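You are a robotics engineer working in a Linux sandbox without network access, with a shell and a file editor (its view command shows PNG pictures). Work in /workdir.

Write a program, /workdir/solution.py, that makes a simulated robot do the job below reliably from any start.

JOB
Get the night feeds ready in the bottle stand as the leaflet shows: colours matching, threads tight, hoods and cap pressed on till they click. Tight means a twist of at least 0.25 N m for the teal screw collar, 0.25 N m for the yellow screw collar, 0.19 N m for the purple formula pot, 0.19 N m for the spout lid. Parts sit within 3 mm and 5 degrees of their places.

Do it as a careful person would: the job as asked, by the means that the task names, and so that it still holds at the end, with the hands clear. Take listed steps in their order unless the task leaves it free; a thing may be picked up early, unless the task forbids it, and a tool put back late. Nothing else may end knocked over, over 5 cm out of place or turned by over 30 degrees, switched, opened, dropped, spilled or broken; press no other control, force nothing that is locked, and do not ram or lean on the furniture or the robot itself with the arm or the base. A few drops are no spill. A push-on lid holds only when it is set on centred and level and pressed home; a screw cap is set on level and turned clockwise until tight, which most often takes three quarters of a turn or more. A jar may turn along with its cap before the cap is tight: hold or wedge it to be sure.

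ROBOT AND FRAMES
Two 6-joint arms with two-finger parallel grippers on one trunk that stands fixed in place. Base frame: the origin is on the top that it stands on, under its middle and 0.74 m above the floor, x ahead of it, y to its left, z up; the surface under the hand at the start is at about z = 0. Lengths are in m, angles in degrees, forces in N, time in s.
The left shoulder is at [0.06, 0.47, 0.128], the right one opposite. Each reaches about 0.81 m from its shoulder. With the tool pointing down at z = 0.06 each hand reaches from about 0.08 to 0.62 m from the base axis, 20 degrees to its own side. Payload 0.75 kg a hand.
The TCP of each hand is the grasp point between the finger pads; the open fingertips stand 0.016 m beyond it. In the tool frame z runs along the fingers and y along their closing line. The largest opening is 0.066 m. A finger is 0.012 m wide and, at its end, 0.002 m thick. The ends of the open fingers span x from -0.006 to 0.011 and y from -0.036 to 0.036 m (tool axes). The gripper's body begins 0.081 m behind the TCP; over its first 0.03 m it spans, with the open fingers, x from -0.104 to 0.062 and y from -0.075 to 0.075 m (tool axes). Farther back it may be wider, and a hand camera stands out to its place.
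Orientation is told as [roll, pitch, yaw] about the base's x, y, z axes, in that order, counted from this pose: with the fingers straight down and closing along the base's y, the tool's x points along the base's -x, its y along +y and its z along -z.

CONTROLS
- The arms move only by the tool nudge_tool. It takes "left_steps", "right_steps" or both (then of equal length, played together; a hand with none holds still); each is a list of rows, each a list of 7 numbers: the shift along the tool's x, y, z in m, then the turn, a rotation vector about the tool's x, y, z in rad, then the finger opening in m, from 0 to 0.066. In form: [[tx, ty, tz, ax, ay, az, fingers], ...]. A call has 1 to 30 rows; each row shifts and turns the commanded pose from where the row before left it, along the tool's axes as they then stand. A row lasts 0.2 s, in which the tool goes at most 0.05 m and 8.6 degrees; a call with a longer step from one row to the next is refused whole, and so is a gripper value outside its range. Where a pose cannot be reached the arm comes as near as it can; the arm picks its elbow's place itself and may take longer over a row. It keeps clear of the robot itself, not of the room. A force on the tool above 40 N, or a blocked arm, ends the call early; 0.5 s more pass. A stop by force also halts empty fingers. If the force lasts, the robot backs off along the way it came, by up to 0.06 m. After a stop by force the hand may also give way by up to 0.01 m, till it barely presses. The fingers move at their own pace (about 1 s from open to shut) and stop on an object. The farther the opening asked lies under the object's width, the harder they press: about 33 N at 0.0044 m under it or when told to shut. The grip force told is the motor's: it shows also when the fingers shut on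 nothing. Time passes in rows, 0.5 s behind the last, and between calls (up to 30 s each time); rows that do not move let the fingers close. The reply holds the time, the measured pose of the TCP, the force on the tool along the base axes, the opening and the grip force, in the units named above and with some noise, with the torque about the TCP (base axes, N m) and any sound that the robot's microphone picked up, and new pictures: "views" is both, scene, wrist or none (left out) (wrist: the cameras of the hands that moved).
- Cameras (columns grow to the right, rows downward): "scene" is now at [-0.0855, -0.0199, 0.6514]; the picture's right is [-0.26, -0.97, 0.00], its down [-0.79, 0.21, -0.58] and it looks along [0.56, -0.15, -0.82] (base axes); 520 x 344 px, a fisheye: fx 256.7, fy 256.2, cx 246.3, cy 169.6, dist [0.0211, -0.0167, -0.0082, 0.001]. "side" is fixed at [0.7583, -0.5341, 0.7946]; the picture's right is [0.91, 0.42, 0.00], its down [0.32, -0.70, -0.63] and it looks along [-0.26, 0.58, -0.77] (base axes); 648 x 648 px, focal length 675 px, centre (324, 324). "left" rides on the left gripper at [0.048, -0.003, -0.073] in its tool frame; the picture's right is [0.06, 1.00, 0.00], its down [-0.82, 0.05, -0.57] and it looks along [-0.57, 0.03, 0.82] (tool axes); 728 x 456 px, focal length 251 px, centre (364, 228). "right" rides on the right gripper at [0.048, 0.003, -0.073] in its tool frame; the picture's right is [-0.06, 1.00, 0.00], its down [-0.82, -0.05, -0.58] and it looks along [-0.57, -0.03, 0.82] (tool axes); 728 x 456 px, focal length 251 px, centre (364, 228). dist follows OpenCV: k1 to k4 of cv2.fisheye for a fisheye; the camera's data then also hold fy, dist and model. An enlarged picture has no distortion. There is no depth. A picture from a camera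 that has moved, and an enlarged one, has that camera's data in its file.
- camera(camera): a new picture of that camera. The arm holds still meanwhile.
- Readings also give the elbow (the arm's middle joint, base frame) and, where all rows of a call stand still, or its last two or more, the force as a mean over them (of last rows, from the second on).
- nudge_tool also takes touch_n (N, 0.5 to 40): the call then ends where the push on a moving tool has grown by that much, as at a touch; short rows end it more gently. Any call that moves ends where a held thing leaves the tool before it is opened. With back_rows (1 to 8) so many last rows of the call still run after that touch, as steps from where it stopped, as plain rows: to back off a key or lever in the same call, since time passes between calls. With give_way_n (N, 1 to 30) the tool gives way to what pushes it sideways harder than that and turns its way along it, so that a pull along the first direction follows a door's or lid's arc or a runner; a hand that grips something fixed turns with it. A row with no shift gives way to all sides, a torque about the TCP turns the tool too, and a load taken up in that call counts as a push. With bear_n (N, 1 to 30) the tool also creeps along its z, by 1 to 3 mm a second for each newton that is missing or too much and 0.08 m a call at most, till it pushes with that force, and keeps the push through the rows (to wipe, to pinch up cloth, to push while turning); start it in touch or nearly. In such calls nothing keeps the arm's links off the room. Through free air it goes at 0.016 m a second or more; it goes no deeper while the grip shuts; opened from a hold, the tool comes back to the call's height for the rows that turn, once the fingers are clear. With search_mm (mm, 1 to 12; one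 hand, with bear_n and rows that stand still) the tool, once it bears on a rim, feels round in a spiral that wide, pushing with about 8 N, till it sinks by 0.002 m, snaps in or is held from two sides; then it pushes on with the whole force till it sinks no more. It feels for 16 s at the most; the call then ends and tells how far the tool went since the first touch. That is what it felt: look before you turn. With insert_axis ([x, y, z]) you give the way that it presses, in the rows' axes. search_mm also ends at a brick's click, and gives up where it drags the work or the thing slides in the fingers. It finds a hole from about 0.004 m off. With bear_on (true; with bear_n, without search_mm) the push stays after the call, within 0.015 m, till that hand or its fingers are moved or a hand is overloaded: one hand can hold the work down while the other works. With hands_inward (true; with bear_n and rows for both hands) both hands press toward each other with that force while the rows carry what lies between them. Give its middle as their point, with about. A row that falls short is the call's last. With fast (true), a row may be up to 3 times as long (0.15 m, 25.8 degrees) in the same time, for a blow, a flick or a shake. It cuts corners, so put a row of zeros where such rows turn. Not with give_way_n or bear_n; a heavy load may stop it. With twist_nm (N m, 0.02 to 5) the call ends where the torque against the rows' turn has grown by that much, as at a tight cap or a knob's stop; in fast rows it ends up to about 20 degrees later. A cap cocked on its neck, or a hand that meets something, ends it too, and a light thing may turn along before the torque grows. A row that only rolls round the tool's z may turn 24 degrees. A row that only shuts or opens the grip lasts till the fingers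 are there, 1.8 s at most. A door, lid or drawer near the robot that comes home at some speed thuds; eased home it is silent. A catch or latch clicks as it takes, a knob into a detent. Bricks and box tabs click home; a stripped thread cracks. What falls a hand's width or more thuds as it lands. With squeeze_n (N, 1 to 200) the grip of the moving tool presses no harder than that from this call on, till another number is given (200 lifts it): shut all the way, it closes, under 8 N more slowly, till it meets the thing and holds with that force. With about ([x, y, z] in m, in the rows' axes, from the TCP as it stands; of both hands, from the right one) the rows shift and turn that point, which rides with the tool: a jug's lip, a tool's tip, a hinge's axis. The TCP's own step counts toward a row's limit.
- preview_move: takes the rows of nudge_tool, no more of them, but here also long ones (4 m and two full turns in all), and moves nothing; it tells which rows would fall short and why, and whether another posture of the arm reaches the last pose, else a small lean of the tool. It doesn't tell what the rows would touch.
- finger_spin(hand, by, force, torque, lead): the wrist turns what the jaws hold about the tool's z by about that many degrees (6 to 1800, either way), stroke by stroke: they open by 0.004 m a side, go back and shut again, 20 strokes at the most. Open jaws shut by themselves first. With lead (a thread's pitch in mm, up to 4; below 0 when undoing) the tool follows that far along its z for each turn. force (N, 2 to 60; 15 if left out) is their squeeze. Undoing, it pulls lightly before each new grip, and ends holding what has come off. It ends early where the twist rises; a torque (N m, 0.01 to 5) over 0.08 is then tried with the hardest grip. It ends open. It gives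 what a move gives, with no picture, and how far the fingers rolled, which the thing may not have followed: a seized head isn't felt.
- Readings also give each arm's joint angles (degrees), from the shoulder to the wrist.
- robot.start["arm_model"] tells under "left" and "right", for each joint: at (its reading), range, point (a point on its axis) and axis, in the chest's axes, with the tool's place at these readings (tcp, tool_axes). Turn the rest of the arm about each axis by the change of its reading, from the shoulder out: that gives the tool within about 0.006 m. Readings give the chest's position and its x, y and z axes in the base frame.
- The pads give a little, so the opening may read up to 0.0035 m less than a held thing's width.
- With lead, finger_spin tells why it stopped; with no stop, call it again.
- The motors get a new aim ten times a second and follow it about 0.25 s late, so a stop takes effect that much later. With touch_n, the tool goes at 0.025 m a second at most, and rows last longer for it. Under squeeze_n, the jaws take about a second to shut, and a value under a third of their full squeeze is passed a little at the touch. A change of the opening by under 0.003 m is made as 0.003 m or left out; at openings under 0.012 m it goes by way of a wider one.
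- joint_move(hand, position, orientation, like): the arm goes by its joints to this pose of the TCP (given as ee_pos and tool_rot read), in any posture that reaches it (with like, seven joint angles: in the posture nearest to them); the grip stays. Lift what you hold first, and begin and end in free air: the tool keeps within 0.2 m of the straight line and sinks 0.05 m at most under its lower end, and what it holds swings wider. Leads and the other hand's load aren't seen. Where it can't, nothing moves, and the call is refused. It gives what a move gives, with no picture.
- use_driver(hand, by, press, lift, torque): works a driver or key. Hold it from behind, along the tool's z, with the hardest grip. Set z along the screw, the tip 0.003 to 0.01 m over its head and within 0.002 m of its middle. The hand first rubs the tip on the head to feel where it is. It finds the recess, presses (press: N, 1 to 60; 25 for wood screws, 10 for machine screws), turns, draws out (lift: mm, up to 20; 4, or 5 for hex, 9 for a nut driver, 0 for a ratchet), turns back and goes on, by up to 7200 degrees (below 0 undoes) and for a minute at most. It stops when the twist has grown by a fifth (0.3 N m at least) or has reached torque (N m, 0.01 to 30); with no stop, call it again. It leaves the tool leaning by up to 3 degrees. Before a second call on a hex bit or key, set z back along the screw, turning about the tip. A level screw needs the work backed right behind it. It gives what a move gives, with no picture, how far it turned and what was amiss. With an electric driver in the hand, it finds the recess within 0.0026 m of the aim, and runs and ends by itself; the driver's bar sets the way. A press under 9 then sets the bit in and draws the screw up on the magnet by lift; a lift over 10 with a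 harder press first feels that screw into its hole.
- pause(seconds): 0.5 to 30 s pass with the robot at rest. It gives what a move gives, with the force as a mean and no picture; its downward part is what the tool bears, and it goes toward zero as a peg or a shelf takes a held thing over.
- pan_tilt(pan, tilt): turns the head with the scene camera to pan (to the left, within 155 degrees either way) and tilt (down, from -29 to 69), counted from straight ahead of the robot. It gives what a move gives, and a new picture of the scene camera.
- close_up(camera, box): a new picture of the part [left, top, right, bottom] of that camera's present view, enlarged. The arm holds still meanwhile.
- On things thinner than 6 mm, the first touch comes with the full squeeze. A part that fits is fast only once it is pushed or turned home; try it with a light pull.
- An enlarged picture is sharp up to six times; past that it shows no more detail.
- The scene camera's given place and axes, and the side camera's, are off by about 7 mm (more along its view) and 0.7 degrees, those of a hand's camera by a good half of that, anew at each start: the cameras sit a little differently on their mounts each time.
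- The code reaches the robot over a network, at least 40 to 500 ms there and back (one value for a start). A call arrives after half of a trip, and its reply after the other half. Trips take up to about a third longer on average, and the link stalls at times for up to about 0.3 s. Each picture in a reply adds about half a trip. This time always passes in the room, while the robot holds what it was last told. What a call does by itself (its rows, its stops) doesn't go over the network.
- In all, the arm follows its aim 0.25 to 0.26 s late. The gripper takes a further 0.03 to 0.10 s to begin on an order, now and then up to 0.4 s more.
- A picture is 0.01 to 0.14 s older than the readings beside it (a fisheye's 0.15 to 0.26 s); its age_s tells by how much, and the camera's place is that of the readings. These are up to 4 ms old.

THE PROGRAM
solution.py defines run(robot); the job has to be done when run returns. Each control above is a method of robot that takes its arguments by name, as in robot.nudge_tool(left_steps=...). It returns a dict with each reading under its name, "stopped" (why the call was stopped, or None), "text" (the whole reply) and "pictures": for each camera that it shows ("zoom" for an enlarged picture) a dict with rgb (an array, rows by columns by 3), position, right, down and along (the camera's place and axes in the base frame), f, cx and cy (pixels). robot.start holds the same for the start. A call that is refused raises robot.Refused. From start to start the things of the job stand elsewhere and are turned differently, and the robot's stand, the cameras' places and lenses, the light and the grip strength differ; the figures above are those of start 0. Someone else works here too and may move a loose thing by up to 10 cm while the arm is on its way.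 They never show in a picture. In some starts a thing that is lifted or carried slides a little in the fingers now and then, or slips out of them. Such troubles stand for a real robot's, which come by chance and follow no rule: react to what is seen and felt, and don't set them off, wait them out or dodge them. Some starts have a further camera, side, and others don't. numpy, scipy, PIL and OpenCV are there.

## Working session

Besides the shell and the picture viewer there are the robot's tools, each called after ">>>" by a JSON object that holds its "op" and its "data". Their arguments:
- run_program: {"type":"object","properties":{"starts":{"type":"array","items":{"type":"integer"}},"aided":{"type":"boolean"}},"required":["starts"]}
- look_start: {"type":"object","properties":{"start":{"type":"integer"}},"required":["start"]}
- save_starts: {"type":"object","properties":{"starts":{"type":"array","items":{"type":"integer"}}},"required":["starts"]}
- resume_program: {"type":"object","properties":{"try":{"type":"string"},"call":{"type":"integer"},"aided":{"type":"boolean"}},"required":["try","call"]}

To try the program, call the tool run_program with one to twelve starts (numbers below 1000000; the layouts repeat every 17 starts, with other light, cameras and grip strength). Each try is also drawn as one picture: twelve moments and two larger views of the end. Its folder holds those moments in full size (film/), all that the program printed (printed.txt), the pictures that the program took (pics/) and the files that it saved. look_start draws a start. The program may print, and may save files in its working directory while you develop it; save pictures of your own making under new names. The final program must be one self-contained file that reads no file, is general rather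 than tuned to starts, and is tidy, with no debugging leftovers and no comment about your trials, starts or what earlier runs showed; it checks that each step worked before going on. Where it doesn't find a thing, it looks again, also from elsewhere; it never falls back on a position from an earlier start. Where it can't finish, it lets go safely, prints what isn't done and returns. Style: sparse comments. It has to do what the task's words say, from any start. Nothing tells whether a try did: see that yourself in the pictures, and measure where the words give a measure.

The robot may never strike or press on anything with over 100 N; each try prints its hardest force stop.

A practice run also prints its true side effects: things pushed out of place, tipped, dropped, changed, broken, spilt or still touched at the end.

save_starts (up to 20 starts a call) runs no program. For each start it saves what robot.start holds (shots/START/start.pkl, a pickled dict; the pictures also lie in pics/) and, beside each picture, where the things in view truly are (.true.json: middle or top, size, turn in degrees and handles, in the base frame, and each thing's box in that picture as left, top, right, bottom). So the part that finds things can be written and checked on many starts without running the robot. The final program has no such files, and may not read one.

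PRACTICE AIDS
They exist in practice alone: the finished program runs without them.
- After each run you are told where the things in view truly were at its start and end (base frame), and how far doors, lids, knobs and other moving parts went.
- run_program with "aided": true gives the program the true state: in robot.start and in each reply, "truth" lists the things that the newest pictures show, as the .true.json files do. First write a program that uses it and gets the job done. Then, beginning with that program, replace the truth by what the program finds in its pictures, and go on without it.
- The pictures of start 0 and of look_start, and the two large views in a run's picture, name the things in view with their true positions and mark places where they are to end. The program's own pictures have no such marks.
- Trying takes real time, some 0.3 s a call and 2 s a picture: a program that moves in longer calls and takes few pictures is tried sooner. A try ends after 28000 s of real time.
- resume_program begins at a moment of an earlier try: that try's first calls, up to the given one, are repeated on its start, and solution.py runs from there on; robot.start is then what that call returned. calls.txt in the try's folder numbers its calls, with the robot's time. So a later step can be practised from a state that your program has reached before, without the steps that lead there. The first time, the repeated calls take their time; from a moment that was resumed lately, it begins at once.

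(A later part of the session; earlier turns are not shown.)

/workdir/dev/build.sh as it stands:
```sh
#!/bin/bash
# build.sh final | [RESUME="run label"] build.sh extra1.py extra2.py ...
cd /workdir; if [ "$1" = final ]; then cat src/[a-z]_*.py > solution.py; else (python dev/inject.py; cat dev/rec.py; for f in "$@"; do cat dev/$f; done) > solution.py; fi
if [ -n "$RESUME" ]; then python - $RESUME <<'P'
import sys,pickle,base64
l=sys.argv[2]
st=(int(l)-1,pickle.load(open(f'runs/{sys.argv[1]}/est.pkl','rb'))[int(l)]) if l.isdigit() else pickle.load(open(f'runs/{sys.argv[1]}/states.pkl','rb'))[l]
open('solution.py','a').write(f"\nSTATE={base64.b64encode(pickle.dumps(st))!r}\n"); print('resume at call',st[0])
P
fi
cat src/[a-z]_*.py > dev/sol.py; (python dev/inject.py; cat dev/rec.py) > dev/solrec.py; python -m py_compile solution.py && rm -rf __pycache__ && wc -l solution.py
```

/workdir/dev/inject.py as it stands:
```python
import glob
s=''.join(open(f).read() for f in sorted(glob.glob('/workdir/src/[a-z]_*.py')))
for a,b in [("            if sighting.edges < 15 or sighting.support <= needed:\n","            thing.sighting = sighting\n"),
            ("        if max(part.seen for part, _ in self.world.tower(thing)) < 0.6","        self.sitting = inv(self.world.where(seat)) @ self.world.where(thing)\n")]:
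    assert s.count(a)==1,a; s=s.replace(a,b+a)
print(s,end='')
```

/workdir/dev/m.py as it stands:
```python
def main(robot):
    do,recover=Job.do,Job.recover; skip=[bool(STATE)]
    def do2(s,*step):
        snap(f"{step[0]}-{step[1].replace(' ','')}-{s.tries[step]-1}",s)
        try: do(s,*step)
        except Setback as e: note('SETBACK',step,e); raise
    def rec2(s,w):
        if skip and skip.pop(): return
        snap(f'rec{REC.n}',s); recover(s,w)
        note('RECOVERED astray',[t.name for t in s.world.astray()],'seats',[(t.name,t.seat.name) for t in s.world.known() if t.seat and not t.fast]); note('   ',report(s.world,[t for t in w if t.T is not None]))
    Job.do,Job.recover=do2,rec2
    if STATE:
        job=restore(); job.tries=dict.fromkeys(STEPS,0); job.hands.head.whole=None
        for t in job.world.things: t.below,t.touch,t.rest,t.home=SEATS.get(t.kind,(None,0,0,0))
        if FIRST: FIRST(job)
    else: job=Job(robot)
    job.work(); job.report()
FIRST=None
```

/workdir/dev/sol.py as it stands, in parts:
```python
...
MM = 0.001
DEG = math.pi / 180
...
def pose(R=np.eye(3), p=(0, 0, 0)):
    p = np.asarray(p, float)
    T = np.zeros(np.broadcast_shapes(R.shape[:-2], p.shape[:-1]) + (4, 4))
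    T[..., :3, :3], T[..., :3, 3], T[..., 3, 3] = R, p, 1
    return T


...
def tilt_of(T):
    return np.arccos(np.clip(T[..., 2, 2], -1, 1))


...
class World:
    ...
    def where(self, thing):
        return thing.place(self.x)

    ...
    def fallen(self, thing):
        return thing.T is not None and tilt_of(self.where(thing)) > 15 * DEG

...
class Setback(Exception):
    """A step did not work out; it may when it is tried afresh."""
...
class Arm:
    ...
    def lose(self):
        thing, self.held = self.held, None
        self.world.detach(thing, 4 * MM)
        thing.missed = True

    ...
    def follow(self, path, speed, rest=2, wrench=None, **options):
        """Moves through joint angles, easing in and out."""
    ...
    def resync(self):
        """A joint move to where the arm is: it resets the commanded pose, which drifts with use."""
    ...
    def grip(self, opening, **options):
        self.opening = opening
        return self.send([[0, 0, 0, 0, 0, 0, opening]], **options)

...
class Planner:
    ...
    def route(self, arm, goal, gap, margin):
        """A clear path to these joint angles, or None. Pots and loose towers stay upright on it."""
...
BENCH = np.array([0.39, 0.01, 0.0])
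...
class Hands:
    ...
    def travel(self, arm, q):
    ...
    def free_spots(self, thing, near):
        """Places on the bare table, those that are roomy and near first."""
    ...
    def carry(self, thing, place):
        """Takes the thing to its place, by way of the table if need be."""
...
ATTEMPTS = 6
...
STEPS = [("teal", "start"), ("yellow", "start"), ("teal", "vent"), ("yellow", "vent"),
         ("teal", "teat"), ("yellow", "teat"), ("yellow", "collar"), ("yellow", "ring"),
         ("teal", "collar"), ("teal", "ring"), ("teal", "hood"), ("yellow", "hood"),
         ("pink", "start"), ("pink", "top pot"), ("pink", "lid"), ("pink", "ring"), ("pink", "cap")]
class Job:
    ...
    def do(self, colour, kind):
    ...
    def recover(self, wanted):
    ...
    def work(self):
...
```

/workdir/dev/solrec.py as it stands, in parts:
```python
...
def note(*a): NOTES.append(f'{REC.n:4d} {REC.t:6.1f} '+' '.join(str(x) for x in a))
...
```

>>> {"op": "run_program", "data": {"starts": [150,151,152,153,154,155,156,157,158,159,163,165], "aided": false}}

```text
start 150: the program ran to its end; ended at 2298 s after 1036 calls; force stops 0; side effects: none; picture: runs/043_start150/film.png
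truly, at the start (base frame, m): bottle stand middle [0.508, 0.05, 0.018], turned 90.0 degrees; teal feeding bottle middle [0.45, -0.31, 0.054], turned 90.0 degrees; vent tube middle [0.448, -0.129, 0.017], turned -65.0 degrees; silicone teat middle [0.528, -0.23, 0.024], turned 0.0 degrees; yellow feeding bottle middle [0.455, -0.239, 0.054], turned -84.0 degrees; vent tube middle [0.612, -0.215, 0.018], turned 40.0 degrees; silicone teat middle [0.512, -0.136, 0.024], turned 91.0 degrees; pink formula pot middle [0.567, -0.31, 0.025], turned 90.0 degrees; teal screw collar middle [0.585, 0.246, 0.014], turned 0.0 degrees; teal bottle hood middle [0.429, 0.245, 0.031], turned 0.0 degrees; yellow screw collar middle [0.585, 0.326, 0.014], turned 0.0 degrees; yellow bottle hood middle [0.429, 0.325, 0.031], turned 0.0 degrees; purple formula pot middle [0.437, 0.405, 0.029], turned 90.0 degrees; spout lid middle [0.546, 0.406, 0.023], turned 90.0 degrees; spout cap middle [0.507, 0.286, 0.012], turned 0.0 degrees; night feed leaflet middle [0.173, -0.039, 0.133], turned 88.0 degrees
truly, at the end (base frame, m): bottle stand middle [0.508, 0.052, 0.018], turned 91.0 degrees; teal feeding bottle middle [0.508, -0.032, 0.062], turned 72.0 degrees; vent tube middle [0.508, -0.033, 0.084], turned 91.0 degrees; silicone teat middle [0.507, 0.138, 0.134], turned 29.0 degrees; yellow feeding bottle middle [0.507, 0.138, 0.062], turned -109.0 degrees; vent tube middle [0.507, 0.138, 0.084], turned 166.0 degrees; silicone teat middle [0.508, -0.033, 0.134], turned 61.0 degrees; pink formula pot middle [0.507, 0.052, 0.033], turned 179.0 degrees; teal screw collar middle [0.508, -0.032, 0.109], turned -48.0 degrees; teal bottle hood middle [0.508, -0.032, 0.138], turned -72.0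 degrees; yellow screw collar middle [0.507, 0.138, 0.109], turned -39.0 degrees; yellow bottle hood middle [0.507, 0.138, 0.138], turned -50.0 degrees; purple formula pot middle [0.507, 0.052, 0.071], turned 100.0 degrees; spout lid middle [0.507, 0.052, 0.107], turned 98.0 degrees; spout cap middle [0.507, 0.052, 0.124], turned 6.0 degrees; green toddler t-shirt middle [0.501, -0.52, 0.022], its own corners (two of the hem, then the upper outer ends) [[0.455, -0.464, 0.016], [0.487, -0.467, 0.001], [0.472, -0.523, 0.001], [0.604, -0.466, 0.001]], the middle of its top edge [0.516, -0.554, 0.004], 23% lying open
The night feeds are ready.

start 151: the program ran to its end; ended at 1837 s after 1047 calls; force stops 0; side effects: none; picture: runs/043_start151/film.png
truly, at the start (base frame, m): bottle stand middle [0.529, 0.058, 0.018], turned 90.0 degrees; teal feeding bottle middle [0.432, -0.312, 0.054], turned 82.0 degrees; vent tube middle [0.598, -0.254, 0.045], turned -8.0 degrees; silicone teat middle [0.52, -0.243, 0.024], turned -8.0 degrees; yellow feeding bottle middle [0.443, -0.232, 0.054], turned 122.0 degrees; vent tube middle [0.609, -0.174, 0.045], turned -8.0 degrees; silicone teat middle [0.469, -0.144, 0.024], turned -69.0 degrees; pink formula pot middle [0.548, -0.328, 0.025], turned 82.0 degrees; teal screw collar middle [0.604, 0.264, 0.014], turned 3.0 degrees; teal bottle hood middle [0.448, 0.256, 0.031], turned 3.0 degrees; yellow screw collar middle [0.6, 0.344, 0.014], turned 3.0 degrees; yellow bottle hood middle [0.444, 0.336, 0.031], turned 3.0 degrees; purple formula pot middle [0.448, 0.416, 0.029], turned 93.0 degrees; spout lid middle [0.557, 0.422, 0.023], turned 93.0 degrees; spout cap middle [0.524, 0.3, 0.012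], turned 3.0 degrees; night feed leaflet middle [0.182, -0.045, 0.133], turned 96.0 degrees
truly, at the end (base frame, m): bottle stand middle [0.528, 0.058, 0.018], turned 90.0 degrees; teal feeding bottle middle [0.528, -0.027, 0.062], turned 56.0 degrees; vent tube middle [0.528, -0.027, 0.084], turned -37.0 degrees; silicone teat middle [0.527, 0.144, 0.134], turned 38.0 degrees; yellow feeding bottle middle [0.527, 0.144, 0.062], turned 75.0 degrees; vent tube middle [0.527, 0.144, 0.084], turned -38.0 degrees; silicone teat middle [0.528, -0.027, 0.134], turned -137.0 degrees; pink formula pot middle [0.528, 0.059, 0.033], turned -165.0 degrees; teal screw collar middle [0.528, -0.027, 0.109], turned -52.0 degrees; teal bottle hood middle [0.528, -0.027, 0.138], turned -67.0 degrees; yellow screw collar middle [0.527, 0.144, 0.109], turned -40.0 degrees; yellow bottle hood middle [0.527, 0.144, 0.138], turned -51.0 degrees; purple formula pot middle [0.528, 0.059, 0.071], turned 116.0 degrees; spout lid middle [0.528, 0.059, 0.107], turned 99.0 degrees; spout cap middle [0.528, 0.059, 0.124], turned -3.0 degrees; green toddler t-shirt middle [0.501, -0.52, 0.022], its own corners (two of the hem, then the upper outer ends) [[0.455, -0.464, 0.016], [0.487, -0.467, 0.001], [0.472, -0.523, 0.001], [0.604, -0.466, 0.001]], the middle of its top edge [0.516, -0.554, 0.004], 23% lying open
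The blue vent is not where it was; looking again.
The purple top pot is not where it was; looking again.
The night feeds are ready.

start 152: the program ran to its end; ended at 2203 s after 1117 calls; force stops 0; side effects: none; picture: runs/043_start152/film.png
truly, at the start (base frame, m): bottle stand middle [0.509, 0.102, 0.018], turned 87.0 degrees; teal feeding bottle middle [0.45, -0.26, 0.054], turned 90.0 degrees; vent tube middle [0.464, -0.089, 0.018], turned -91.0 degrees; silicone teat middle [0.528, -0.18, 0.024], turned 0.0 degrees; yellow feeding bottle middle [0.37, -0.174, 0.05], turned 98.0 degrees; vent tube middle [0.603, -0.038, 0.018], turned 134.0 degrees; silicone teat middle [0.528, -0.1, 0.024], turned 0.0 degrees; pink formula pot middle [0.567, -0.26, 0.025], turned 90.0 degrees; teal screw collar middle [0.593, 0.314, 0.014], turned 4.0 degrees; teal bottle hood middle [0.438, 0.303, 0.031], turned 4.0 degrees; yellow screw collar middle [0.588, 0.394, 0.014], turned 4.0 degrees; yellow bottle hood middle [0.432, 0.383, 0.031], turned 4.0 degrees; purple formula pot middle [0.435, 0.463, 0.029], turned 94.0 degrees; spout lid middle [0.544, 0.471, 0.023], turned 94.0 degrees; spout cap middle [0.513, 0.348, 0.012], turned 4.0 degrees; night feed leaflet middle [0.186, 0.076, 0.133], turned 86.0 degrees
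truly, at the end (base frame, m): bottle stand middle [0.51, 0.103, 0.018], turned 87.0 degrees; teal feeding bottle middle [0.504, 0.019, 0.062], turned 88.0 degrees; vent tube middle [0.505, 0.019, 0.084], turned 50.0 degrees; silicone teat middle [0.516, 0.187, 0.134], turned 13.0 degrees; yellow feeding bottle middle [0.515, 0.187, 0.062], turned 108.0 degrees; vent tube middle [0.516, 0.187, 0.084], turned 37.0 degrees; silicone teat middle [0.505, 0.019, 0.134], turned -29.0 degrees; pink formula pot middle [0.509, 0.102, 0.033], turned -176.0 degrees; teal screw collar middle [0.504, 0.019, 0.109], turned -67.0 degrees; teal bottle hood middle [0.504, 0.019, 0.138], turned -74.0 degrees; yellow screw collar middle [0.515, 0.187, 0.109], turned -57.0 degrees; yellow bottle hood middle [0.515, 0.187, 0.138], turned 6.0 degrees; purple formula pot middle [0.509, 0.102, 0.071], turned 93.0 degrees; spout lid middle [0.509, 0.102, 0.107], turned 85.0 degrees; spout cap middle [0.509, 0.102, 0.124], turned -53.0 degrees; green toddler t-shirt middle [0.501, -0.47, 0.022], its own corners (two of the hem, then the upper outer ends) [[0.455, -0.414, 0.016], [0.487, -0.417, 0.001], [0.472, -0.473, 0.001], [0.604, -0.416, 0.001]], the middle of its top edge [0.516, -0.504, 0.004], 23% lying open
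The yellow hood is not where it was; looking again.
The night feeds are ready.

start 153: the program ran to its end; ended at 1876 s after 1068 calls; force stops 0; side effects: none; picture: runs/043_start153/film.png
truly, at the start (base frame, m): bottle stand middle [0.509, 0.038, 0.018], turned 88.0 degrees; teal feeding bottle middle [0.453, -0.326, 0.054], turned 90.0 degrees; vent tube middle [0.609, -0.247, 0.045], turned 0.0 degrees; silicone teat middle [0.531, -0.247, 0.024], turned 0.0 degrees; yellow feeding bottle middle [0.369, -0.22, 0.05], turned -65.0 degrees; vent tube middle [0.627, -0.145, 0.021], turned 16.0 degrees; silicone teat middle [0.458, -0.191, 0.024], turned -10.0 degrees; pink formula pot middle [0.57, -0.327, 0.025], turned 90.0 degrees; teal screw collar middle [0.606, 0.25, 0.014], turned 0.0 degrees; teal bottle hood middle [0.45, 0.25, 0.031], turned 0.0 degrees; yellow screw collar middle [0.606, 0.33, 0.014], turned 0.0 degrees; yellow bottle hood middle [0.45, 0.33, 0.031], turned 0.0 degrees; purple formula pot middle [0.458, 0.41, 0.029], turned 90.0 degrees; spout lid middle [0.567, 0.41, 0.023], turned 90.0 degrees; spout cap middle [0.528, 0.29, 0.012], turned 0.0 degrees; night feed leaflet middle [0.177, 0.04, 0.133], turned 87.0 degrees
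truly, at the end (base frame, m): bottle stand middle [0.508, 0.039, 0.018], turned 89.0 degrees; teal feeding bottle middle [0.505, -0.047, 0.062], turned 89.0 degrees; vent tube middle [0.505, -0.046, 0.084], turned 1.0 degrees; silicone teat middle [0.505, -0.046, 0.134], turned -8.0 degrees; yellow feeding bottle middle [0.509, 0.125, 0.062], turned -90.0 degrees; vent tube middle [0.509, 0.125, 0.084], turned 126.0 degrees; silicone teat middle [0.509, 0.125, 0.134], turned 74.0 degrees; pink formula pot middle [0.508, 0.039, 0.033], turned 173.0 degrees; teal screw collar middle [0.505, -0.047, 0.109], turned -41.0 degrees; teal bottle hood middle [0.505, -0.047, 0.138], turned -75.0 degrees; yellow screw collar middle [0.509, 0.125, 0.109], turned -47.0 degrees; yellow bottle hood middle [0.509, 0.125, 0.138], turned -56.0 degrees; purple formula pot middle [0.508, 0.039, 0.071], turned 91.0 degrees; spout lid middle [0.508, 0.039, 0.107], turned 90.0 degrees; spout cap middle [0.508, 0.039, 0.124], turned 41.0 degrees; green toddler t-shirt middle [0.501, -0.52, 0.022], its own corners (two of the hem, then the upper outer ends) [[0.455, -0.464, 0.016], [0.487, -0.467, 0.001], [0.472, -0.523, 0.001], [0.604, -0.466, 0.001]], the middle of its top edge [0.516, -0.554, 0.004], 23% lying open
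The right arm stopped in row 4 (right hand): the held thing left the tool; looking again.
The cream teat is not where it was; looking again.
The night feeds are ready.

start 154: the program ran to its end; ended at 1995 s after 1043 calls; force stops 0; side effects: none; picture: runs/043_start154/film.png
truly, at the start (base frame, m): bottle stand middle [0.508, 0.05, 0.018], turned 90.0 degrees; teal feeding bottle middle [0.45, -0.31, 0.054], turned 90.0 degrees; vent tube middle [0.606, -0.23, 0.045], turned 0.0 degrees; silicone teat middle [0.528, -0.23, 0.024], turned 0.0 degrees; yellow feeding bottle middle [0.373, -0.228, 0.05], turned -98.0 degrees; vent tube middle [0.579, -0.161, 0.017], turned -166.0 degrees; silicone teat middle [0.505, -0.149, 0.024], turned 64.0 degrees; pink formula pot middle [0.567, -0.31, 0.025], turned 90.0 degrees; teal screw collar middle [0.579, 0.247, 0.014], turned 0.0 degrees; teal bottle hood middle [0.423, 0.248, 0.031], turned 0.0 degrees; yellow screw collar middle [0.58, 0.327, 0.014], turned 0.0 degrees; yellow bottle hood middle [0.424, 0.328, 0.031], turned 0.0 degrees; purple formula pot middle [0.432, 0.408, 0.029], turned 90.0 degrees; spout lid middle [0.541, 0.407, 0.023], turned 90.0 degrees; spout cap middle [0.501, 0.288, 0.012], turned 0.0 degrees; night feed leaflet middle [0.188, -0.007, 0.133], turned 89.0 degrees
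truly, at the end (base frame, m): bottle stand middle [0.507, 0.052, 0.018], turned 91.0 degrees; teal feeding bottle middle [0.508, -0.033, 0.062], turned 83.0 degrees; vent tube middle [0.508, -0.033, 0.084], turned -8.0 degrees; silicone teat middle [0.507, 0.138, 0.134], turned 47.0 degrees; yellow feeding bottle middle [0.506, 0.137, 0.062], turned -123.0 degrees; vent tube middle [0.506, 0.138, 0.084], turned 126.0 degrees; silicone teat middle [0.508, -0.033, 0.134], turned 40.0 degrees; pink formula pot middle [0.507, 0.051, 0.033], turned 155.0 degrees; teal screw collar middle [0.508, -0.033, 0.109], turned -33.0 degrees; teal bottle hood middle [0.508, -0.033, 0.138], turned -72.0 degrees; yellow screw collar middle [0.506, 0.137, 0.109], turned -37.0 degrees; yellow bottle hood middle [0.506, 0.137, 0.138], turned -52.0 degrees; purple formula pot middle [0.507, 0.051, 0.071], turned 90.0 degrees; spout lid middle [0.507, 0.051, 0.107], turned 90.0 degrees; spout cap middle [0.507, 0.051, 0.124], turned -67.0 degrees; green toddler t-shirt middle [0.501, -0.52, 0.022], its own corners (two of the hem, then the upper outer ends) [[0.455, -0.464, 0.016], [0.487, -0.467, 0.001], [0.472, -0.523, 0.001], [0.604, -0.466, 0.001]], the middle of its top edge [0.516, -0.554, 0.004], 23% lying open
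The night feeds are ready.

start 155: the program ran to its end; ended at 2047 s after 1138 calls; force stops 0; side effects: none; picture: runs/043_start155/film.png
truly, at the start (base frame, m): bottle stand middle [0.508, 0.05, 0.018], turned 90.0 degrees; teal feeding bottle middle [0.45, -0.31, 0.054], turned 90.0 degrees; vent tube middle [0.631, -0.182, 0.015], turned 79.0 degrees; silicone teat middle [0.528, -0.23, 0.024], turned 0.0 degrees; yellow feeding bottle middle [0.437, -0.204, 0.054], turned -104.0 degrees; vent tube middle [0.435, -0.122, 0.02], turned 72.0 degrees; silicone teat middle [0.528, -0.15, 0.024], turned 0.0 degrees; pink formula pot middle [0.567, -0.31, 0.025], turned 90.0 degrees; teal screw collar middle [0.606, 0.255, 0.014], turned 1.0 degrees; teal bottle hood middle [0.45, 0.251, 0.031], turned 1.0 degrees; yellow screw collar middle [0.604, 0.335, 0.014], turned 1.0 degrees; yellow bottle hood middle [0.448, 0.331, 0.031], turned 1.0 degrees; purple formula pot middle [0.454, 0.411, 0.029], turned 91.0 degrees; spout lid middle [0.563, 0.414, 0.023], turned 91.0 degrees; spout cap middle [0.527, 0.293, 0.012], turned 1.0 degrees; silicone mat middle [0.508, 0.05, 0.002], turned 90.0 degrees
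truly, at the end (base frame, m): bottle stand middle [0.507, 0.051, 0.018], turned 90.0 degrees; teal feeding bottle middle [0.507, -0.034, 0.062], turned 46.0 degrees; vent tube middle [0.507, 0.137, 0.084], turned 14.0 degrees; silicone teat middle [0.507, 0.137, 0.134], turned 37.0 degrees; yellow feeding bottle middle [0.507, 0.137, 0.062], turned -144.0 degrees; vent tube middle [0.507, -0.034, 0.084], turned 82.0 degrees; silicone teat middle [0.507, -0.034, 0.134], turned -70.0 degrees; pink formula pot middle [0.506, 0.052, 0.033], turned -175.0 degrees; teal screw collar middle [0.507, -0.034, 0.109], turned -79.0 degrees; teal bottle hood middle [0.507, -0.034, 0.138], turned -71.0 degrees; yellow screw collar middle [0.507, 0.137, 0.109], turned -43.0 degrees; yellow bottle hood middle [0.507, 0.137, 0.138], turned -50.0 degrees; purple formula pot middle [0.506, 0.052, 0.071], turned 104.0 degrees; spout lid middle [0.506, 0.052, 0.107], turned 111.0 degrees; spout cap middle [0.506, 0.052, 0.124], turned -55.0 degrees; green toddler t-shirt middle [0.501, -0.52, 0.022], its own corners (two of the hem, then the upper outer ends) [[0.455, -0.464, 0.016], [0.487, -0.467, 0.001], [0.472, -0.523, 0.001], [0.604, -0.466, 0.001]], the middle of its top edge [0.516, -0.554, 0.004], 23% lying open
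The night feeds are ready.

start 156: the program ran to its end; ended at 2482 s after 1134 calls; force stops 0; side effects: none; picture: runs/043_start156/film.png
truly, at the start (base frame, m): bottle stand middle [0.509, 0.051, 0.018], turned 92.0 degrees; teal feeding bottle middle [0.45, -0.31, 0.054], turned 90.0 degrees; vent tube middle [0.606, -0.23, 0.045], turned 0.0 degrees; silicone teat middle [0.528, -0.23, 0.024], turned 0.0 degrees; yellow feeding bottle middle [0.45, -0.23, 0.054], turned 130.0 degrees; vent tube middle [0.568, -0.164, 0.017], turned -169.0 degrees; silicone teat middle [0.435, -0.139, 0.024], turned 5.0 degrees; pink formula pot middle [0.567, -0.31, 0.025], turned 90.0 degrees; teal screw collar middle [0.606, 0.25, 0.014], turned 0.0 degrees; teal bottle hood middle [0.45, 0.25, 0.031], turned 0.0 degrees; yellow screw collar middle [0.606, 0.33, 0.014], turned 0.0 degrees; yellow bottle hood middle [0.45, 0.33, 0.031], turned 0.0 degrees; purple formula pot middle [0.458, 0.41, 0.029], turned 90.0 degrees; spout lid middle [0.567, 0.41, 0.023], turned 90.0 degrees; spout cap middle [0.528, 0.29, 0.012], turned 0.0 degrees; green toddler t-shirt middle [0.501, -0.52, 0.022], its own corners (two of the hem, then the upper outer ends) [[0.455, -0.464, 0.016], [0.487, -0.467, 0.001], [0.472, -0.523, 0.001], [0.604, -0.466, 0.001]], the middle of its top edge [0.516, -0.554, 0.004], 23% lying open
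truly, at the end (base frame, m): bottle stand middle [0.51, 0.055, 0.018], turned 94.0 degrees; teal feeding bottle middle [0.515, -0.03, 0.062], turned 72.0 degrees; vent tube middle [0.514, -0.03, 0.084], turned -18.0 degrees; silicone teat middle [0.505, 0.14, 0.134], turned 57.0 degrees; yellow feeding bottle middle [0.505, 0.139, 0.062], turned -143.0 degrees; vent tube middle [0.505, 0.14, 0.084], turned -163.0 degrees; silicone teat middle [0.514, -0.03, 0.134], turned -36.0 degrees; pink formula pot middle [0.51, 0.054, 0.033], turned -174.0 degrees; teal screw collar middle [0.515, -0.03, 0.109], turned -46.0 degrees; teal bottle hood middle [0.515, -0.03, 0.138], turned -69.0 degrees; yellow screw collar middle [0.505, 0.139, 0.109], turned -30.0 degrees; yellow bottle hood middle [0.505, 0.139, 0.138], turned -51.0 degrees; purple formula pot middle [0.51, 0.054, 0.071], turned 102.0 degrees; spout lid middle [0.51, 0.054, 0.107], turned 99.0 degrees; spout cap middle [0.51, 0.054, 0.124], turned -43.0 degrees; green toddler t-shirt middle [0.501, -0.52, 0.022], its own corners (two of the hem, then the upper outer ends) [[0.455, -0.464, 0.016], [0.487, -0.467, 0.001], [0.472, -0.523, 0.001], [0.604, -0.466, 0.001]], the middle of its top edge [0.516, -0.554, 0.004], 23% lying open
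The right arm stopped in row 3 (right hand): the held thing left the tool; looking again.
The night feeds are ready.

start 157: the program ran to its end; ended at 1972 s after 1054 calls; force stops 0; side effects: none; picture: runs/043_start157/film.png
truly, at the start (base frame, m): bottle stand middle [0.533, 0.042, 0.018], turned 87.0 degrees; teal feeding bottle middle [0.448, -0.352, 0.054], turned 102.0 degrees; vent tube middle [0.606, -0.237, 0.017], turned -6.0 degrees; silicone teat middle [0.508, -0.258, 0.024], turned 12.0 degrees; yellow feeding bottle middle [0.413, -0.203, 0.054], turned 170.0 degrees; vent tube middle [0.569, -0.164, 0.045], turned 12.0 degrees; silicone teat middle [0.508, -0.19, 0.024], turned 2.0 degrees; pink formula pot middle [0.562, -0.329, 0.025], turned 102.0 degrees; teal screw collar middle [0.606, 0.25, 0.014], turned 0.0 degrees; teal bottle hood middle [0.45, 0.25, 0.031], turned 0.0 degrees; yellow screw collar middle [0.606, 0.33, 0.014], turned 0.0 degrees; yellow bottle hood middle [0.45, 0.33, 0.031], turned 0.0 degrees; purple formula pot middle [0.458, 0.41, 0.029], turned 90.0 degrees; spout lid middle [0.567, 0.41, 0.023], turned 90.0 degrees; spout cap middle [0.528, 0.29, 0.012], turned 0.0 degrees; night feed leaflet middle [0.188, 0.053, 0.133], turned 87.0 degrees
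truly, at the end (base frame, m): bottle stand middle [0.532, 0.043, 0.018], turned 87.0 degrees; teal feeding bottle middle [0.527, -0.042, 0.062], turned 93.0 degrees; vent tube middle [0.537, 0.128, 0.084], turned 119.0 degrees; silicone teat middle [0.537, 0.128, 0.134], turned 60.0 degrees; yellow feeding bottle middle [0.537, 0.128, 0.062], turned 141.0 degrees; vent tube middle [0.528, -0.042, 0.084], turned -14.0 degrees; silicone teat middle [0.528, -0.043, 0.134], turned -11.0 degrees; pink formula pot middle [0.532, 0.043, 0.033], turned -177.0 degrees; teal screw collar middle [0.527, -0.042, 0.109], turned -38.0 degrees; teal bottle hood middle [0.527, -0.042, 0.138], turned -67.0 degrees; yellow screw collar middle [0.537, 0.128, 0.109], turned -36.0 degrees; yellow bottle hood middle [0.537, 0.128, 0.138], turned -51.0 degrees; purple formula pot middle [0.532, 0.043, 0.071], turned 78.0 degrees; spout lid middle [0.532, 0.043, 0.107], turned 76.0 degrees; spout cap middle [0.532, 0.043, 0.124], turned -12.0 degrees; green toddler t-shirt middle [0.501, -0.52, 0.022], its own corners (two of the hem, then the upper outer ends) [[0.455, -0.464, 0.016], [0.487, -0.467, 0.001], [0.472, -0.523, 0.001], [0.604, -0.466, 0.001]], the middle of its top edge [0.516, -0.554, 0.004], 23% lying open
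The cream teat is not where it was; looking again.
The night feeds are ready.

start 158: the program ran to its end; ended at 2217 s after 1132 calls; force stops 0; side effects: none; picture: runs/043_start158/film.png
truly, at the start (base frame, m): bottle stand middle [0.533, 0.04, 0.018], turned 97.0 degrees; teal feeding bottle middle [0.434, -0.337, 0.054], turned 94.0 degrees; vent tube middle [0.574, -0.257, 0.045], turned -177.0 degrees; silicone teat middle [0.506, -0.252, 0.024], turned 4.0 degrees; yellow feeding bottle middle [0.428, -0.257, 0.054], turned 134.0 degrees; vent tube middle [0.434, -0.16, 0.018], turned 93.0 degrees; silicone teat middle [0.5, -0.172, 0.024], turned 4.0 degrees; pink formula pot middle [0.551, -0.328, 0.025], turned 94.0 degrees; teal screw collar middle [0.606, 0.25, 0.014], turned 0.0 degrees; teal bottle hood middle [0.45, 0.25, 0.031], turned 0.0 degrees; yellow screw collar middle [0.606, 0.33, 0.014], turned 0.0 degrees; yellow bottle hood middle [0.45, 0.33, 0.031], turned 0.0 degrees; purple formula pot middle [0.458, 0.41, 0.029], turned 90.0 degrees; spout lid middle [0.567, 0.41, 0.023], turned 90.0 degrees; spout cap middle [0.528, 0.29, 0.012], turned 0.0 degrees; night feed leaflet middle [0.182, 0.044, 0.133], turned 96.0 degrees
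truly, at the end (base frame, m): bottle stand middle [0.532, 0.04, 0.018], turned 98.0 degrees; teal feeding bottle middle [0.544, -0.044, 0.062], turned 95.0 degrees; vent tube middle [0.52, 0.125, 0.084], turned -130.0 degrees; silicone teat middle [0.52, 0.125, 0.134], turned 81.0 degrees; yellow feeding bottle middle [0.52, 0.125, 0.062], turned 108.0 degrees; vent tube middle [0.544, -0.044, 0.084], turned 139.0 degrees; silicone teat middle [0.545, -0.044, 0.134], turned -33.0 degrees; pink formula pot middle [0.532, 0.041, 0.033], turned 174.0 degrees; teal screw collar middle [0.544, -0.044, 0.109], turned -41.0 degrees; teal bottle hood middle [0.544, -0.044, 0.138], turned -66.0 degrees; yellow screw collar middle [0.52, 0.125, 0.109], turned -46.0 degrees; yellow bottle hood middle [0.52, 0.125, 0.138], turned -55.0 degrees; purple formula pot middle [0.532, 0.041, 0.071], turned 94.0 degrees; spout lid middle [0.532, 0.041, 0.107], turned 82.0 degrees; spout cap middle [0.532, 0.041, 0.124], turned -9.0 degrees; green toddler t-shirt middle [0.501, -0.52, 0.022], its own corners (two of the hem, then the upper outer ends) [[0.455, -0.464, 0.016], [0.487, -0.467, 0.001], [0.472, -0.523, 0.001], [0.604, -0.466, 0.001]], the middle of its top edge [0.516, -0.554, 0.004], 23% lying open
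The blue vent is not where it was; looking again.
The blue vent is not where it was; looking again.
The pink base pot cannot be gripped where it lies; looking again.
The night feeds are ready.

start 159: the program ran to its end; ended at 1898 s after 1080 calls; force stops 0; side effects: none; picture: runs/043_start159/film.png
truly, at the start (base frame, m): bottle stand middle [0.515, 0.041, 0.018], turned 96.0 degrees; teal feeding bottle middle [0.442, -0.34, 0.054], turned 90.0 degrees; vent tube middle [0.598, -0.261, 0.045], turned 0.0 degrees; silicone teat middle [0.52, -0.261, 0.024], turned 0.0 degrees; yellow feeding bottle middle [0.43, -0.171, 0.054], turned -17.0 degrees; vent tube middle [0.374, -0.298, 0.018], turned -119.0 degrees; silicone teat middle [0.548, -0.174, 0.024], turned -73.0 degrees; pink formula pot middle [0.559, -0.341, 0.025], turned 90.0 degrees; teal screw collar middle [0.606, 0.25, 0.014], turned 0.0 degrees; teal bottle hood middle [0.45, 0.25, 0.031], turned 0.0 degrees; yellow screw collar middle [0.606, 0.33, 0.014], turned 0.0 degrees; yellow bottle hood middle [0.45, 0.33, 0.031], turned 0.0 degrees; purple formula pot middle [0.458, 0.41, 0.029], turned 90.0 degrees; spout lid middle [0.567, 0.41, 0.023], turned 90.0 degrees; spout cap middle [0.528, 0.29, 0.012], turned 0.0 degrees; green toddler t-shirt middle [0.501, -0.52, 0.022], its own corners (two of the hem, then the upper outer ends) [[0.455, -0.464, 0.016], [0.487, -0.467, 0.001], [0.472, -0.523, 0.001], [0.604, -0.466, 0.001]], the middle of its top edge [0.516, -0.554, 0.004], 23% lying open
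truly, at the end (base frame, m): bottle stand middle [0.513, 0.042, 0.018], turned 96.0 degrees; teal feeding bottle middle [0.522, -0.043, 0.062], turned 92.0 degrees; vent tube middle [0.522, -0.042, 0.084], turned 0.0 degrees; silicone teat middle [0.504, 0.127, 0.134], turned 76.0 degrees; yellow feeding bottle middle [0.503, 0.127, 0.062], turned -33.0 degrees; vent tube middle [0.504, 0.127, 0.084], turned 129.0 degrees; silicone teat middle [0.522, -0.043, 0.134], turned -88.0 degrees; pink formula pot middle [0.513, 0.042, 0.033], turned -141.0 degrees; teal screw collar middle [0.522, -0.043, 0.109], turned -34.0 degrees; teal bottle hood middle [0.522, -0.043, 0.138], turned -71.0 degrees; yellow screw collar middle [0.503, 0.127, 0.109], turned -42.0 degrees; yellow bottle hood middle [0.503, 0.127, 0.138], turned -57.0 degrees; purple formula pot middle [0.513, 0.042, 0.071], turned 99.0 degrees; spout lid middle [0.513, 0.042, 0.107], turned 98.0 degrees; spout cap middle [0.513, 0.042, 0.124], turned -63.0 degrees; green toddler t-shirt middle [0.501, -0.52, 0.022], its own corners (two of the hem, then the upper outer ends) [[0.455, -0.464, 0.016], [0.487, -0.467, 0.001], [0.472, -0.523, 0.001], [0.604, -0.466, 0.001]], the middle of its top edge [0.516, -0.554, 0.004], 23% lying open
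The pink base pot is not where it was; looking again.
The night feeds are ready.

start 163: the program ran to its end; ended at 2094 s after 1106 calls; force stops 0; side effects: none; picture: runs/043_start163/film.png
truly, at the start (base frame, m): bottle stand middle [0.508, 0.05, 0.018], turned 90.0 degrees; teal feeding bottle middle [0.457, -0.345, 0.054], turned 91.0 degrees; vent tube middle [0.463, -0.16, 0.015], turned 171.0 degrees; silicone teat middle [0.534, -0.263, 0.024], turned 1.0 degrees; yellow feeding bottle middle [0.369, -0.212, 0.05], turned -11.0 degrees; vent tube middle [0.595, -0.147, 0.015], turned 144.0 degrees; silicone teat middle [0.532, -0.183, 0.024], turned 1.0 degrees; pink formula pot middle [0.574, -0.342, 0.025], turned 91.0 degrees; teal screw collar middle [0.602, 0.252, 0.014], turned 2.0 degrees; teal bottle hood middle [0.446, 0.247, 0.031], turned 2.0 degrees; yellow screw collar middle [0.599, 0.331, 0.014], turned 2.0 degrees; yellow bottle hood middle [0.444, 0.327, 0.031], turned 2.0 degrees; purple formula pot middle [0.449, 0.407, 0.029], turned 92.0 degrees; spout lid middle [0.558, 0.41, 0.023], turned 92.0 degrees; spout cap middle [0.523, 0.289, 0.012], turned 2.0 degrees; night feed leaflet middle [0.179, 0.028, 0.133], turned 89.0 degrees
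truly, at the end (base frame, m): bottle stand middle [0.507, 0.053, 0.018], turned 91.0 degrees; teal feeding bottle middle [0.509, -0.031, 0.062], turned 88.0 degrees; vent tube middle [0.509, -0.031, 0.084], turned 178.0 degrees; silicone teat middle [0.509, -0.031, 0.134], turned -8.0 degrees; yellow feeding bottle middle [0.506, 0.138, 0.062], turned -50.0 degrees; vent tube middle [0.506, 0.139, 0.084], turned 7.0 degrees; silicone teat middle [0.506, 0.139, 0.134], turned -17.0 degrees; pink formula pot middle [0.507, 0.053, 0.033], turned -160.0 degrees; teal screw collar middle [0.509, -0.031, 0.109], turned -45.0 degrees; teal bottle hood middle [0.509, -0.031, 0.138], turned -73.0 degrees; yellow screw collar middle [0.506, 0.138, 0.109], turned -39.0 degrees; yellow bottle hood middle [0.506, 0.138, 0.138], turned -53.0 degrees; purple formula pot middle [0.507, 0.053, 0.071], turned 69.0 degrees; spout lid middle [0.507, 0.053, 0.107], turned 95.0 degrees; spout cap middle [0.507, 0.053, 0.124], turned -54.0 degrees; green toddler t-shirt middle [0.501, -0.52, 0.022], its own corners (two of the hem, then the upper outer ends) [[0.455, -0.464, 0.016], [0.487, -0.467, 0.001], [0.472, -0.523, 0.001], [0.604, -0.466, 0.001]], the middle of its top edge [0.516, -0.554, 0.004], 23% lying open
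The blue vent does not sit on the teal bottle; looking again.
The left arm stopped in row 1 (left hand): the held thing left the tool; looking again.
The night feeds are ready.

start 165: the program ran to its end; ended at 2164 s after 1067 calls; force stops 0; side effects: none; picture: runs/043_start165/film.png
truly, at the start (base frame, m): bottle stand middle [0.508, 0.05, 0.018], turned 90.0 degrees; teal feeding bottle middle [0.427, -0.321, 0.054], turned 93.0 degrees; vent tube middle [0.523, -0.152, 0.018], turned -103.0 degrees; silicone teat middle [0.501, -0.238, 0.024], turned 3.0 degrees; yellow feeding bottle middle [0.409, -0.07, 0.05], turned -146.0 degrees; vent tube middle [0.597, -0.238, 0.017], turned -25.0 degrees; silicone teat middle [0.617, -0.055, 0.02], turned -50.0 degrees; pink formula pot middle [0.544, -0.316, 0.025], turned 93.0 degrees; teal screw collar middle [0.584, 0.256, 0.014], turned 1.0 degrees; teal bottle hood middle [0.428, 0.254, 0.031], turned 1.0 degrees; yellow screw collar middle [0.583, 0.336, 0.014], turned 1.0 degrees; yellow bottle hood middle [0.427, 0.334, 0.031], turned 1.0 degrees; purple formula pot middle [0.434, 0.414, 0.029], turned 91.0 degrees; spout lid middle [0.543, 0.415, 0.023], turned 91.0 degrees; spout cap middle [0.505, 0.295, 0.012], turned 1.0 degrees; night feed leaflet middle [0.174, 0.093, 0.133], turned 85.0 degrees
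truly, at the end (base frame, m): bottle stand middle [0.507, 0.051, 0.018], turned 90.0 degrees; teal feeding bottle middle [0.507, -0.034, 0.062], turned 90.0 degrees; vent tube middle [0.507, -0.034, 0.084], turned 155.0 degrees; silicone teat middle [0.507, -0.034, 0.134], turned -11.0 degrees; yellow feeding bottle middle [0.506, 0.137, 0.062], turned -146.0 degrees; vent tube middle [0.507, 0.137, 0.084], turned 156.0 degrees; silicone teat middle [0.506, 0.137, 0.134], turned -32.0 degrees; pink formula pot middle [0.507, 0.052, 0.033], turned 161.0 degrees; teal screw collar middle [0.507, -0.034, 0.109], turned -38.0 degrees; teal bottle hood middle [0.507, -0.034, 0.138], turned -70.0 degrees; yellow screw collar middle [0.506, 0.137, 0.109], turned -97.0 degrees; yellow bottle hood middle [0.506, 0.137, 0.138], turned -52.0 degrees; purple formula pot middle [0.507, 0.052, 0.071], turned 78.0 degrees; spout lid middle [0.507, 0.052, 0.107], turned 76.0 degrees; spout cap middle [0.507, 0.052, 0.124], turned -56.0 degrees; green toddler t-shirt middle [0.501, -0.52, 0.022], its own corners (two of the hem, then the upper outer ends) [[0.455, -0.464, 0.016], [0.487, -0.467, 0.001], [0.472, -0.523, 0.001], [0.604, -0.466, 0.001]], the middle of its top edge [0.516, -0.554, 0.004], 23% lying open
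The blue vent does not sit on the yellow bottle; looking again.
The yellow collar is not where it was; looking again.
The night feeds are ready.
```

```bash
cd /workdir; cp solution.py dev/final_043.py; rm -rf src_ctx12; cp -r src src_043; ls runs/043_start163 runs/043_start163/film | head -30; sed -n 400,403p runs/043_start163/calls.txt | cut -c1-300; grep -c "snap" runs/043_start163/calls.txt; grep -h "left the tool" runs/043_start1*/calls.txt | cut -c1-200
```

```text
runs/043_start163:
calls.txt
film
film.png
pics
printed.txt
solution.py

runs/043_start163/film:
00_0s.png
01_57s.png
02_95s.png
03_176s.png
04_331s.png
05_514s.png
06_711s.png
07_987s.png
08_1216s.png
09_1501s.png
10_1756s.png
11_2094s.png
400 807.6 s nudge_tool
401 808.9 s nudge_tool
402 810.1 s nudge_tool
403 811.4 s nudge_tool
0
```

View /workdir/runs/043_start163/film.png

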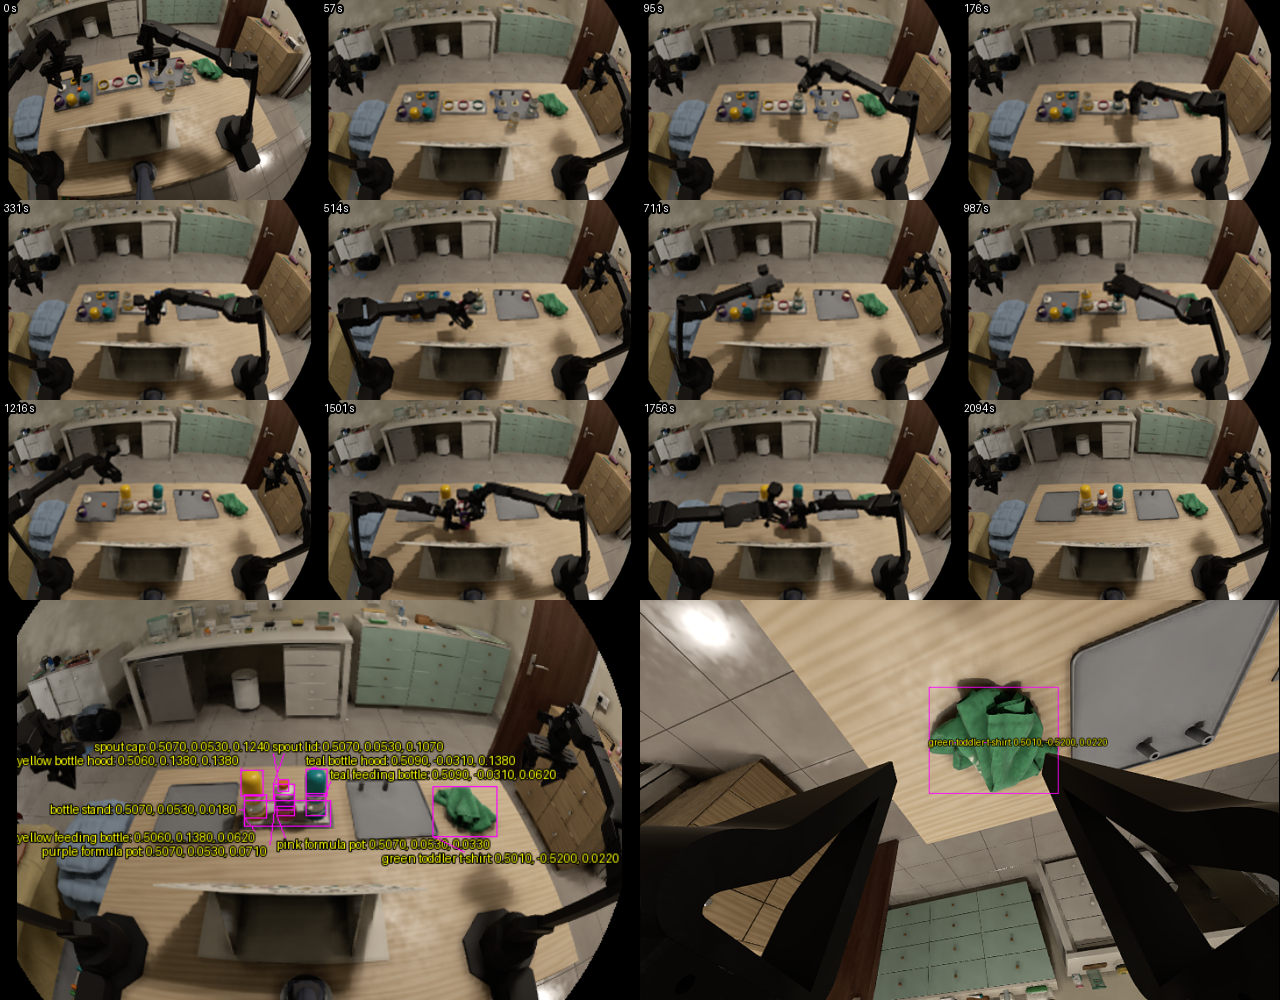

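```bash
cd /workdir/dev; cat stop.py; cat > drop2.py <<'E'
_main=main
def main(robot):
    rng=np.random.default_rng(int(robot.start['pictures']['scene']['rgb'].sum()%1000003))
    due={s for s in STEPS[:6] if rng.random()<(.45 if s[1]=='start' else .8)}
    now=[None]; do,travel,work=Job.do,Hands.travel,Job.work
    STEPS[6:]=[]
    def do3(s,*step):
        if REC.t>LIMIT: raise RuntimeError('too long')
        now[0]=step; return do(s,*step)
    def travel3(s,arm,q):
        if arm.held and arm.laden and now[0] in due:
            due.remove(now[0]); t=arm.held; arm.resync()
            for margin in (0.022,0.013,0.006):
                path=s.planner.route(arm,q,arm.gap,margin)
                if path is not None: break
            else: return travel(s,arm,q)
            k=max(2,int(len(path)*rng.uniform(0,.75)**1.5))
            arm.follow(path[:k],.11); T=s.world.where(t)
            note('DROP',t.name,T[:3,3]/MM,round(tilt_of(T)/DEG))
            arm.grip(arm.grasp.opening); arm.follow([arm.q],.03); arm.lose()
            raise Setback(f'DROPPED {t.name}')
        return travel(s,arm,q)
    def work3(s):
        work(s); w,H=s.world,s.hands
        for kind in rng.permutation(['collar','hood','lid','cap'])[:3]:
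            t=[x for x in w.things if x.kind==kind][-int(rng.integers(2))]; now[0]=kind; due.add(kind)
            for i in range(ATTEMPTS):
                H.planner.whim=.7*i
                try:
                    H.carry(t,pose(p=H.free_spots(t,BENCH)[0]))
                    if t.seen<.6 or w.fallen(t): raise Setback('not upright')
                    note('SITS',t.name,'OK'); break
                except Setback as e: note('SETBACK',(kind,),e); s.recover([t])
            else: OUT.append('FAILED '+t.name)
        s.recover([])
    global print
    OUT=[]; real=print; print=lambda x: OUT.append(x) if x.startswith(('Not done','Trace')) or 'Error' in x else None
    Job.do,Hands.travel,Job.work=do3,travel3,work3
    try: _main(robot)
    finally: print=real; real('partial drop test:',*OUT)
LIMIT=2200
E
./build.sh m.py drop2.py
```

```text
def upto(n,attempts=5):
    global ATTEMPTS
    STEPS[n:]=[]; ATTEMPTS=attempts
2334 solution.py
```

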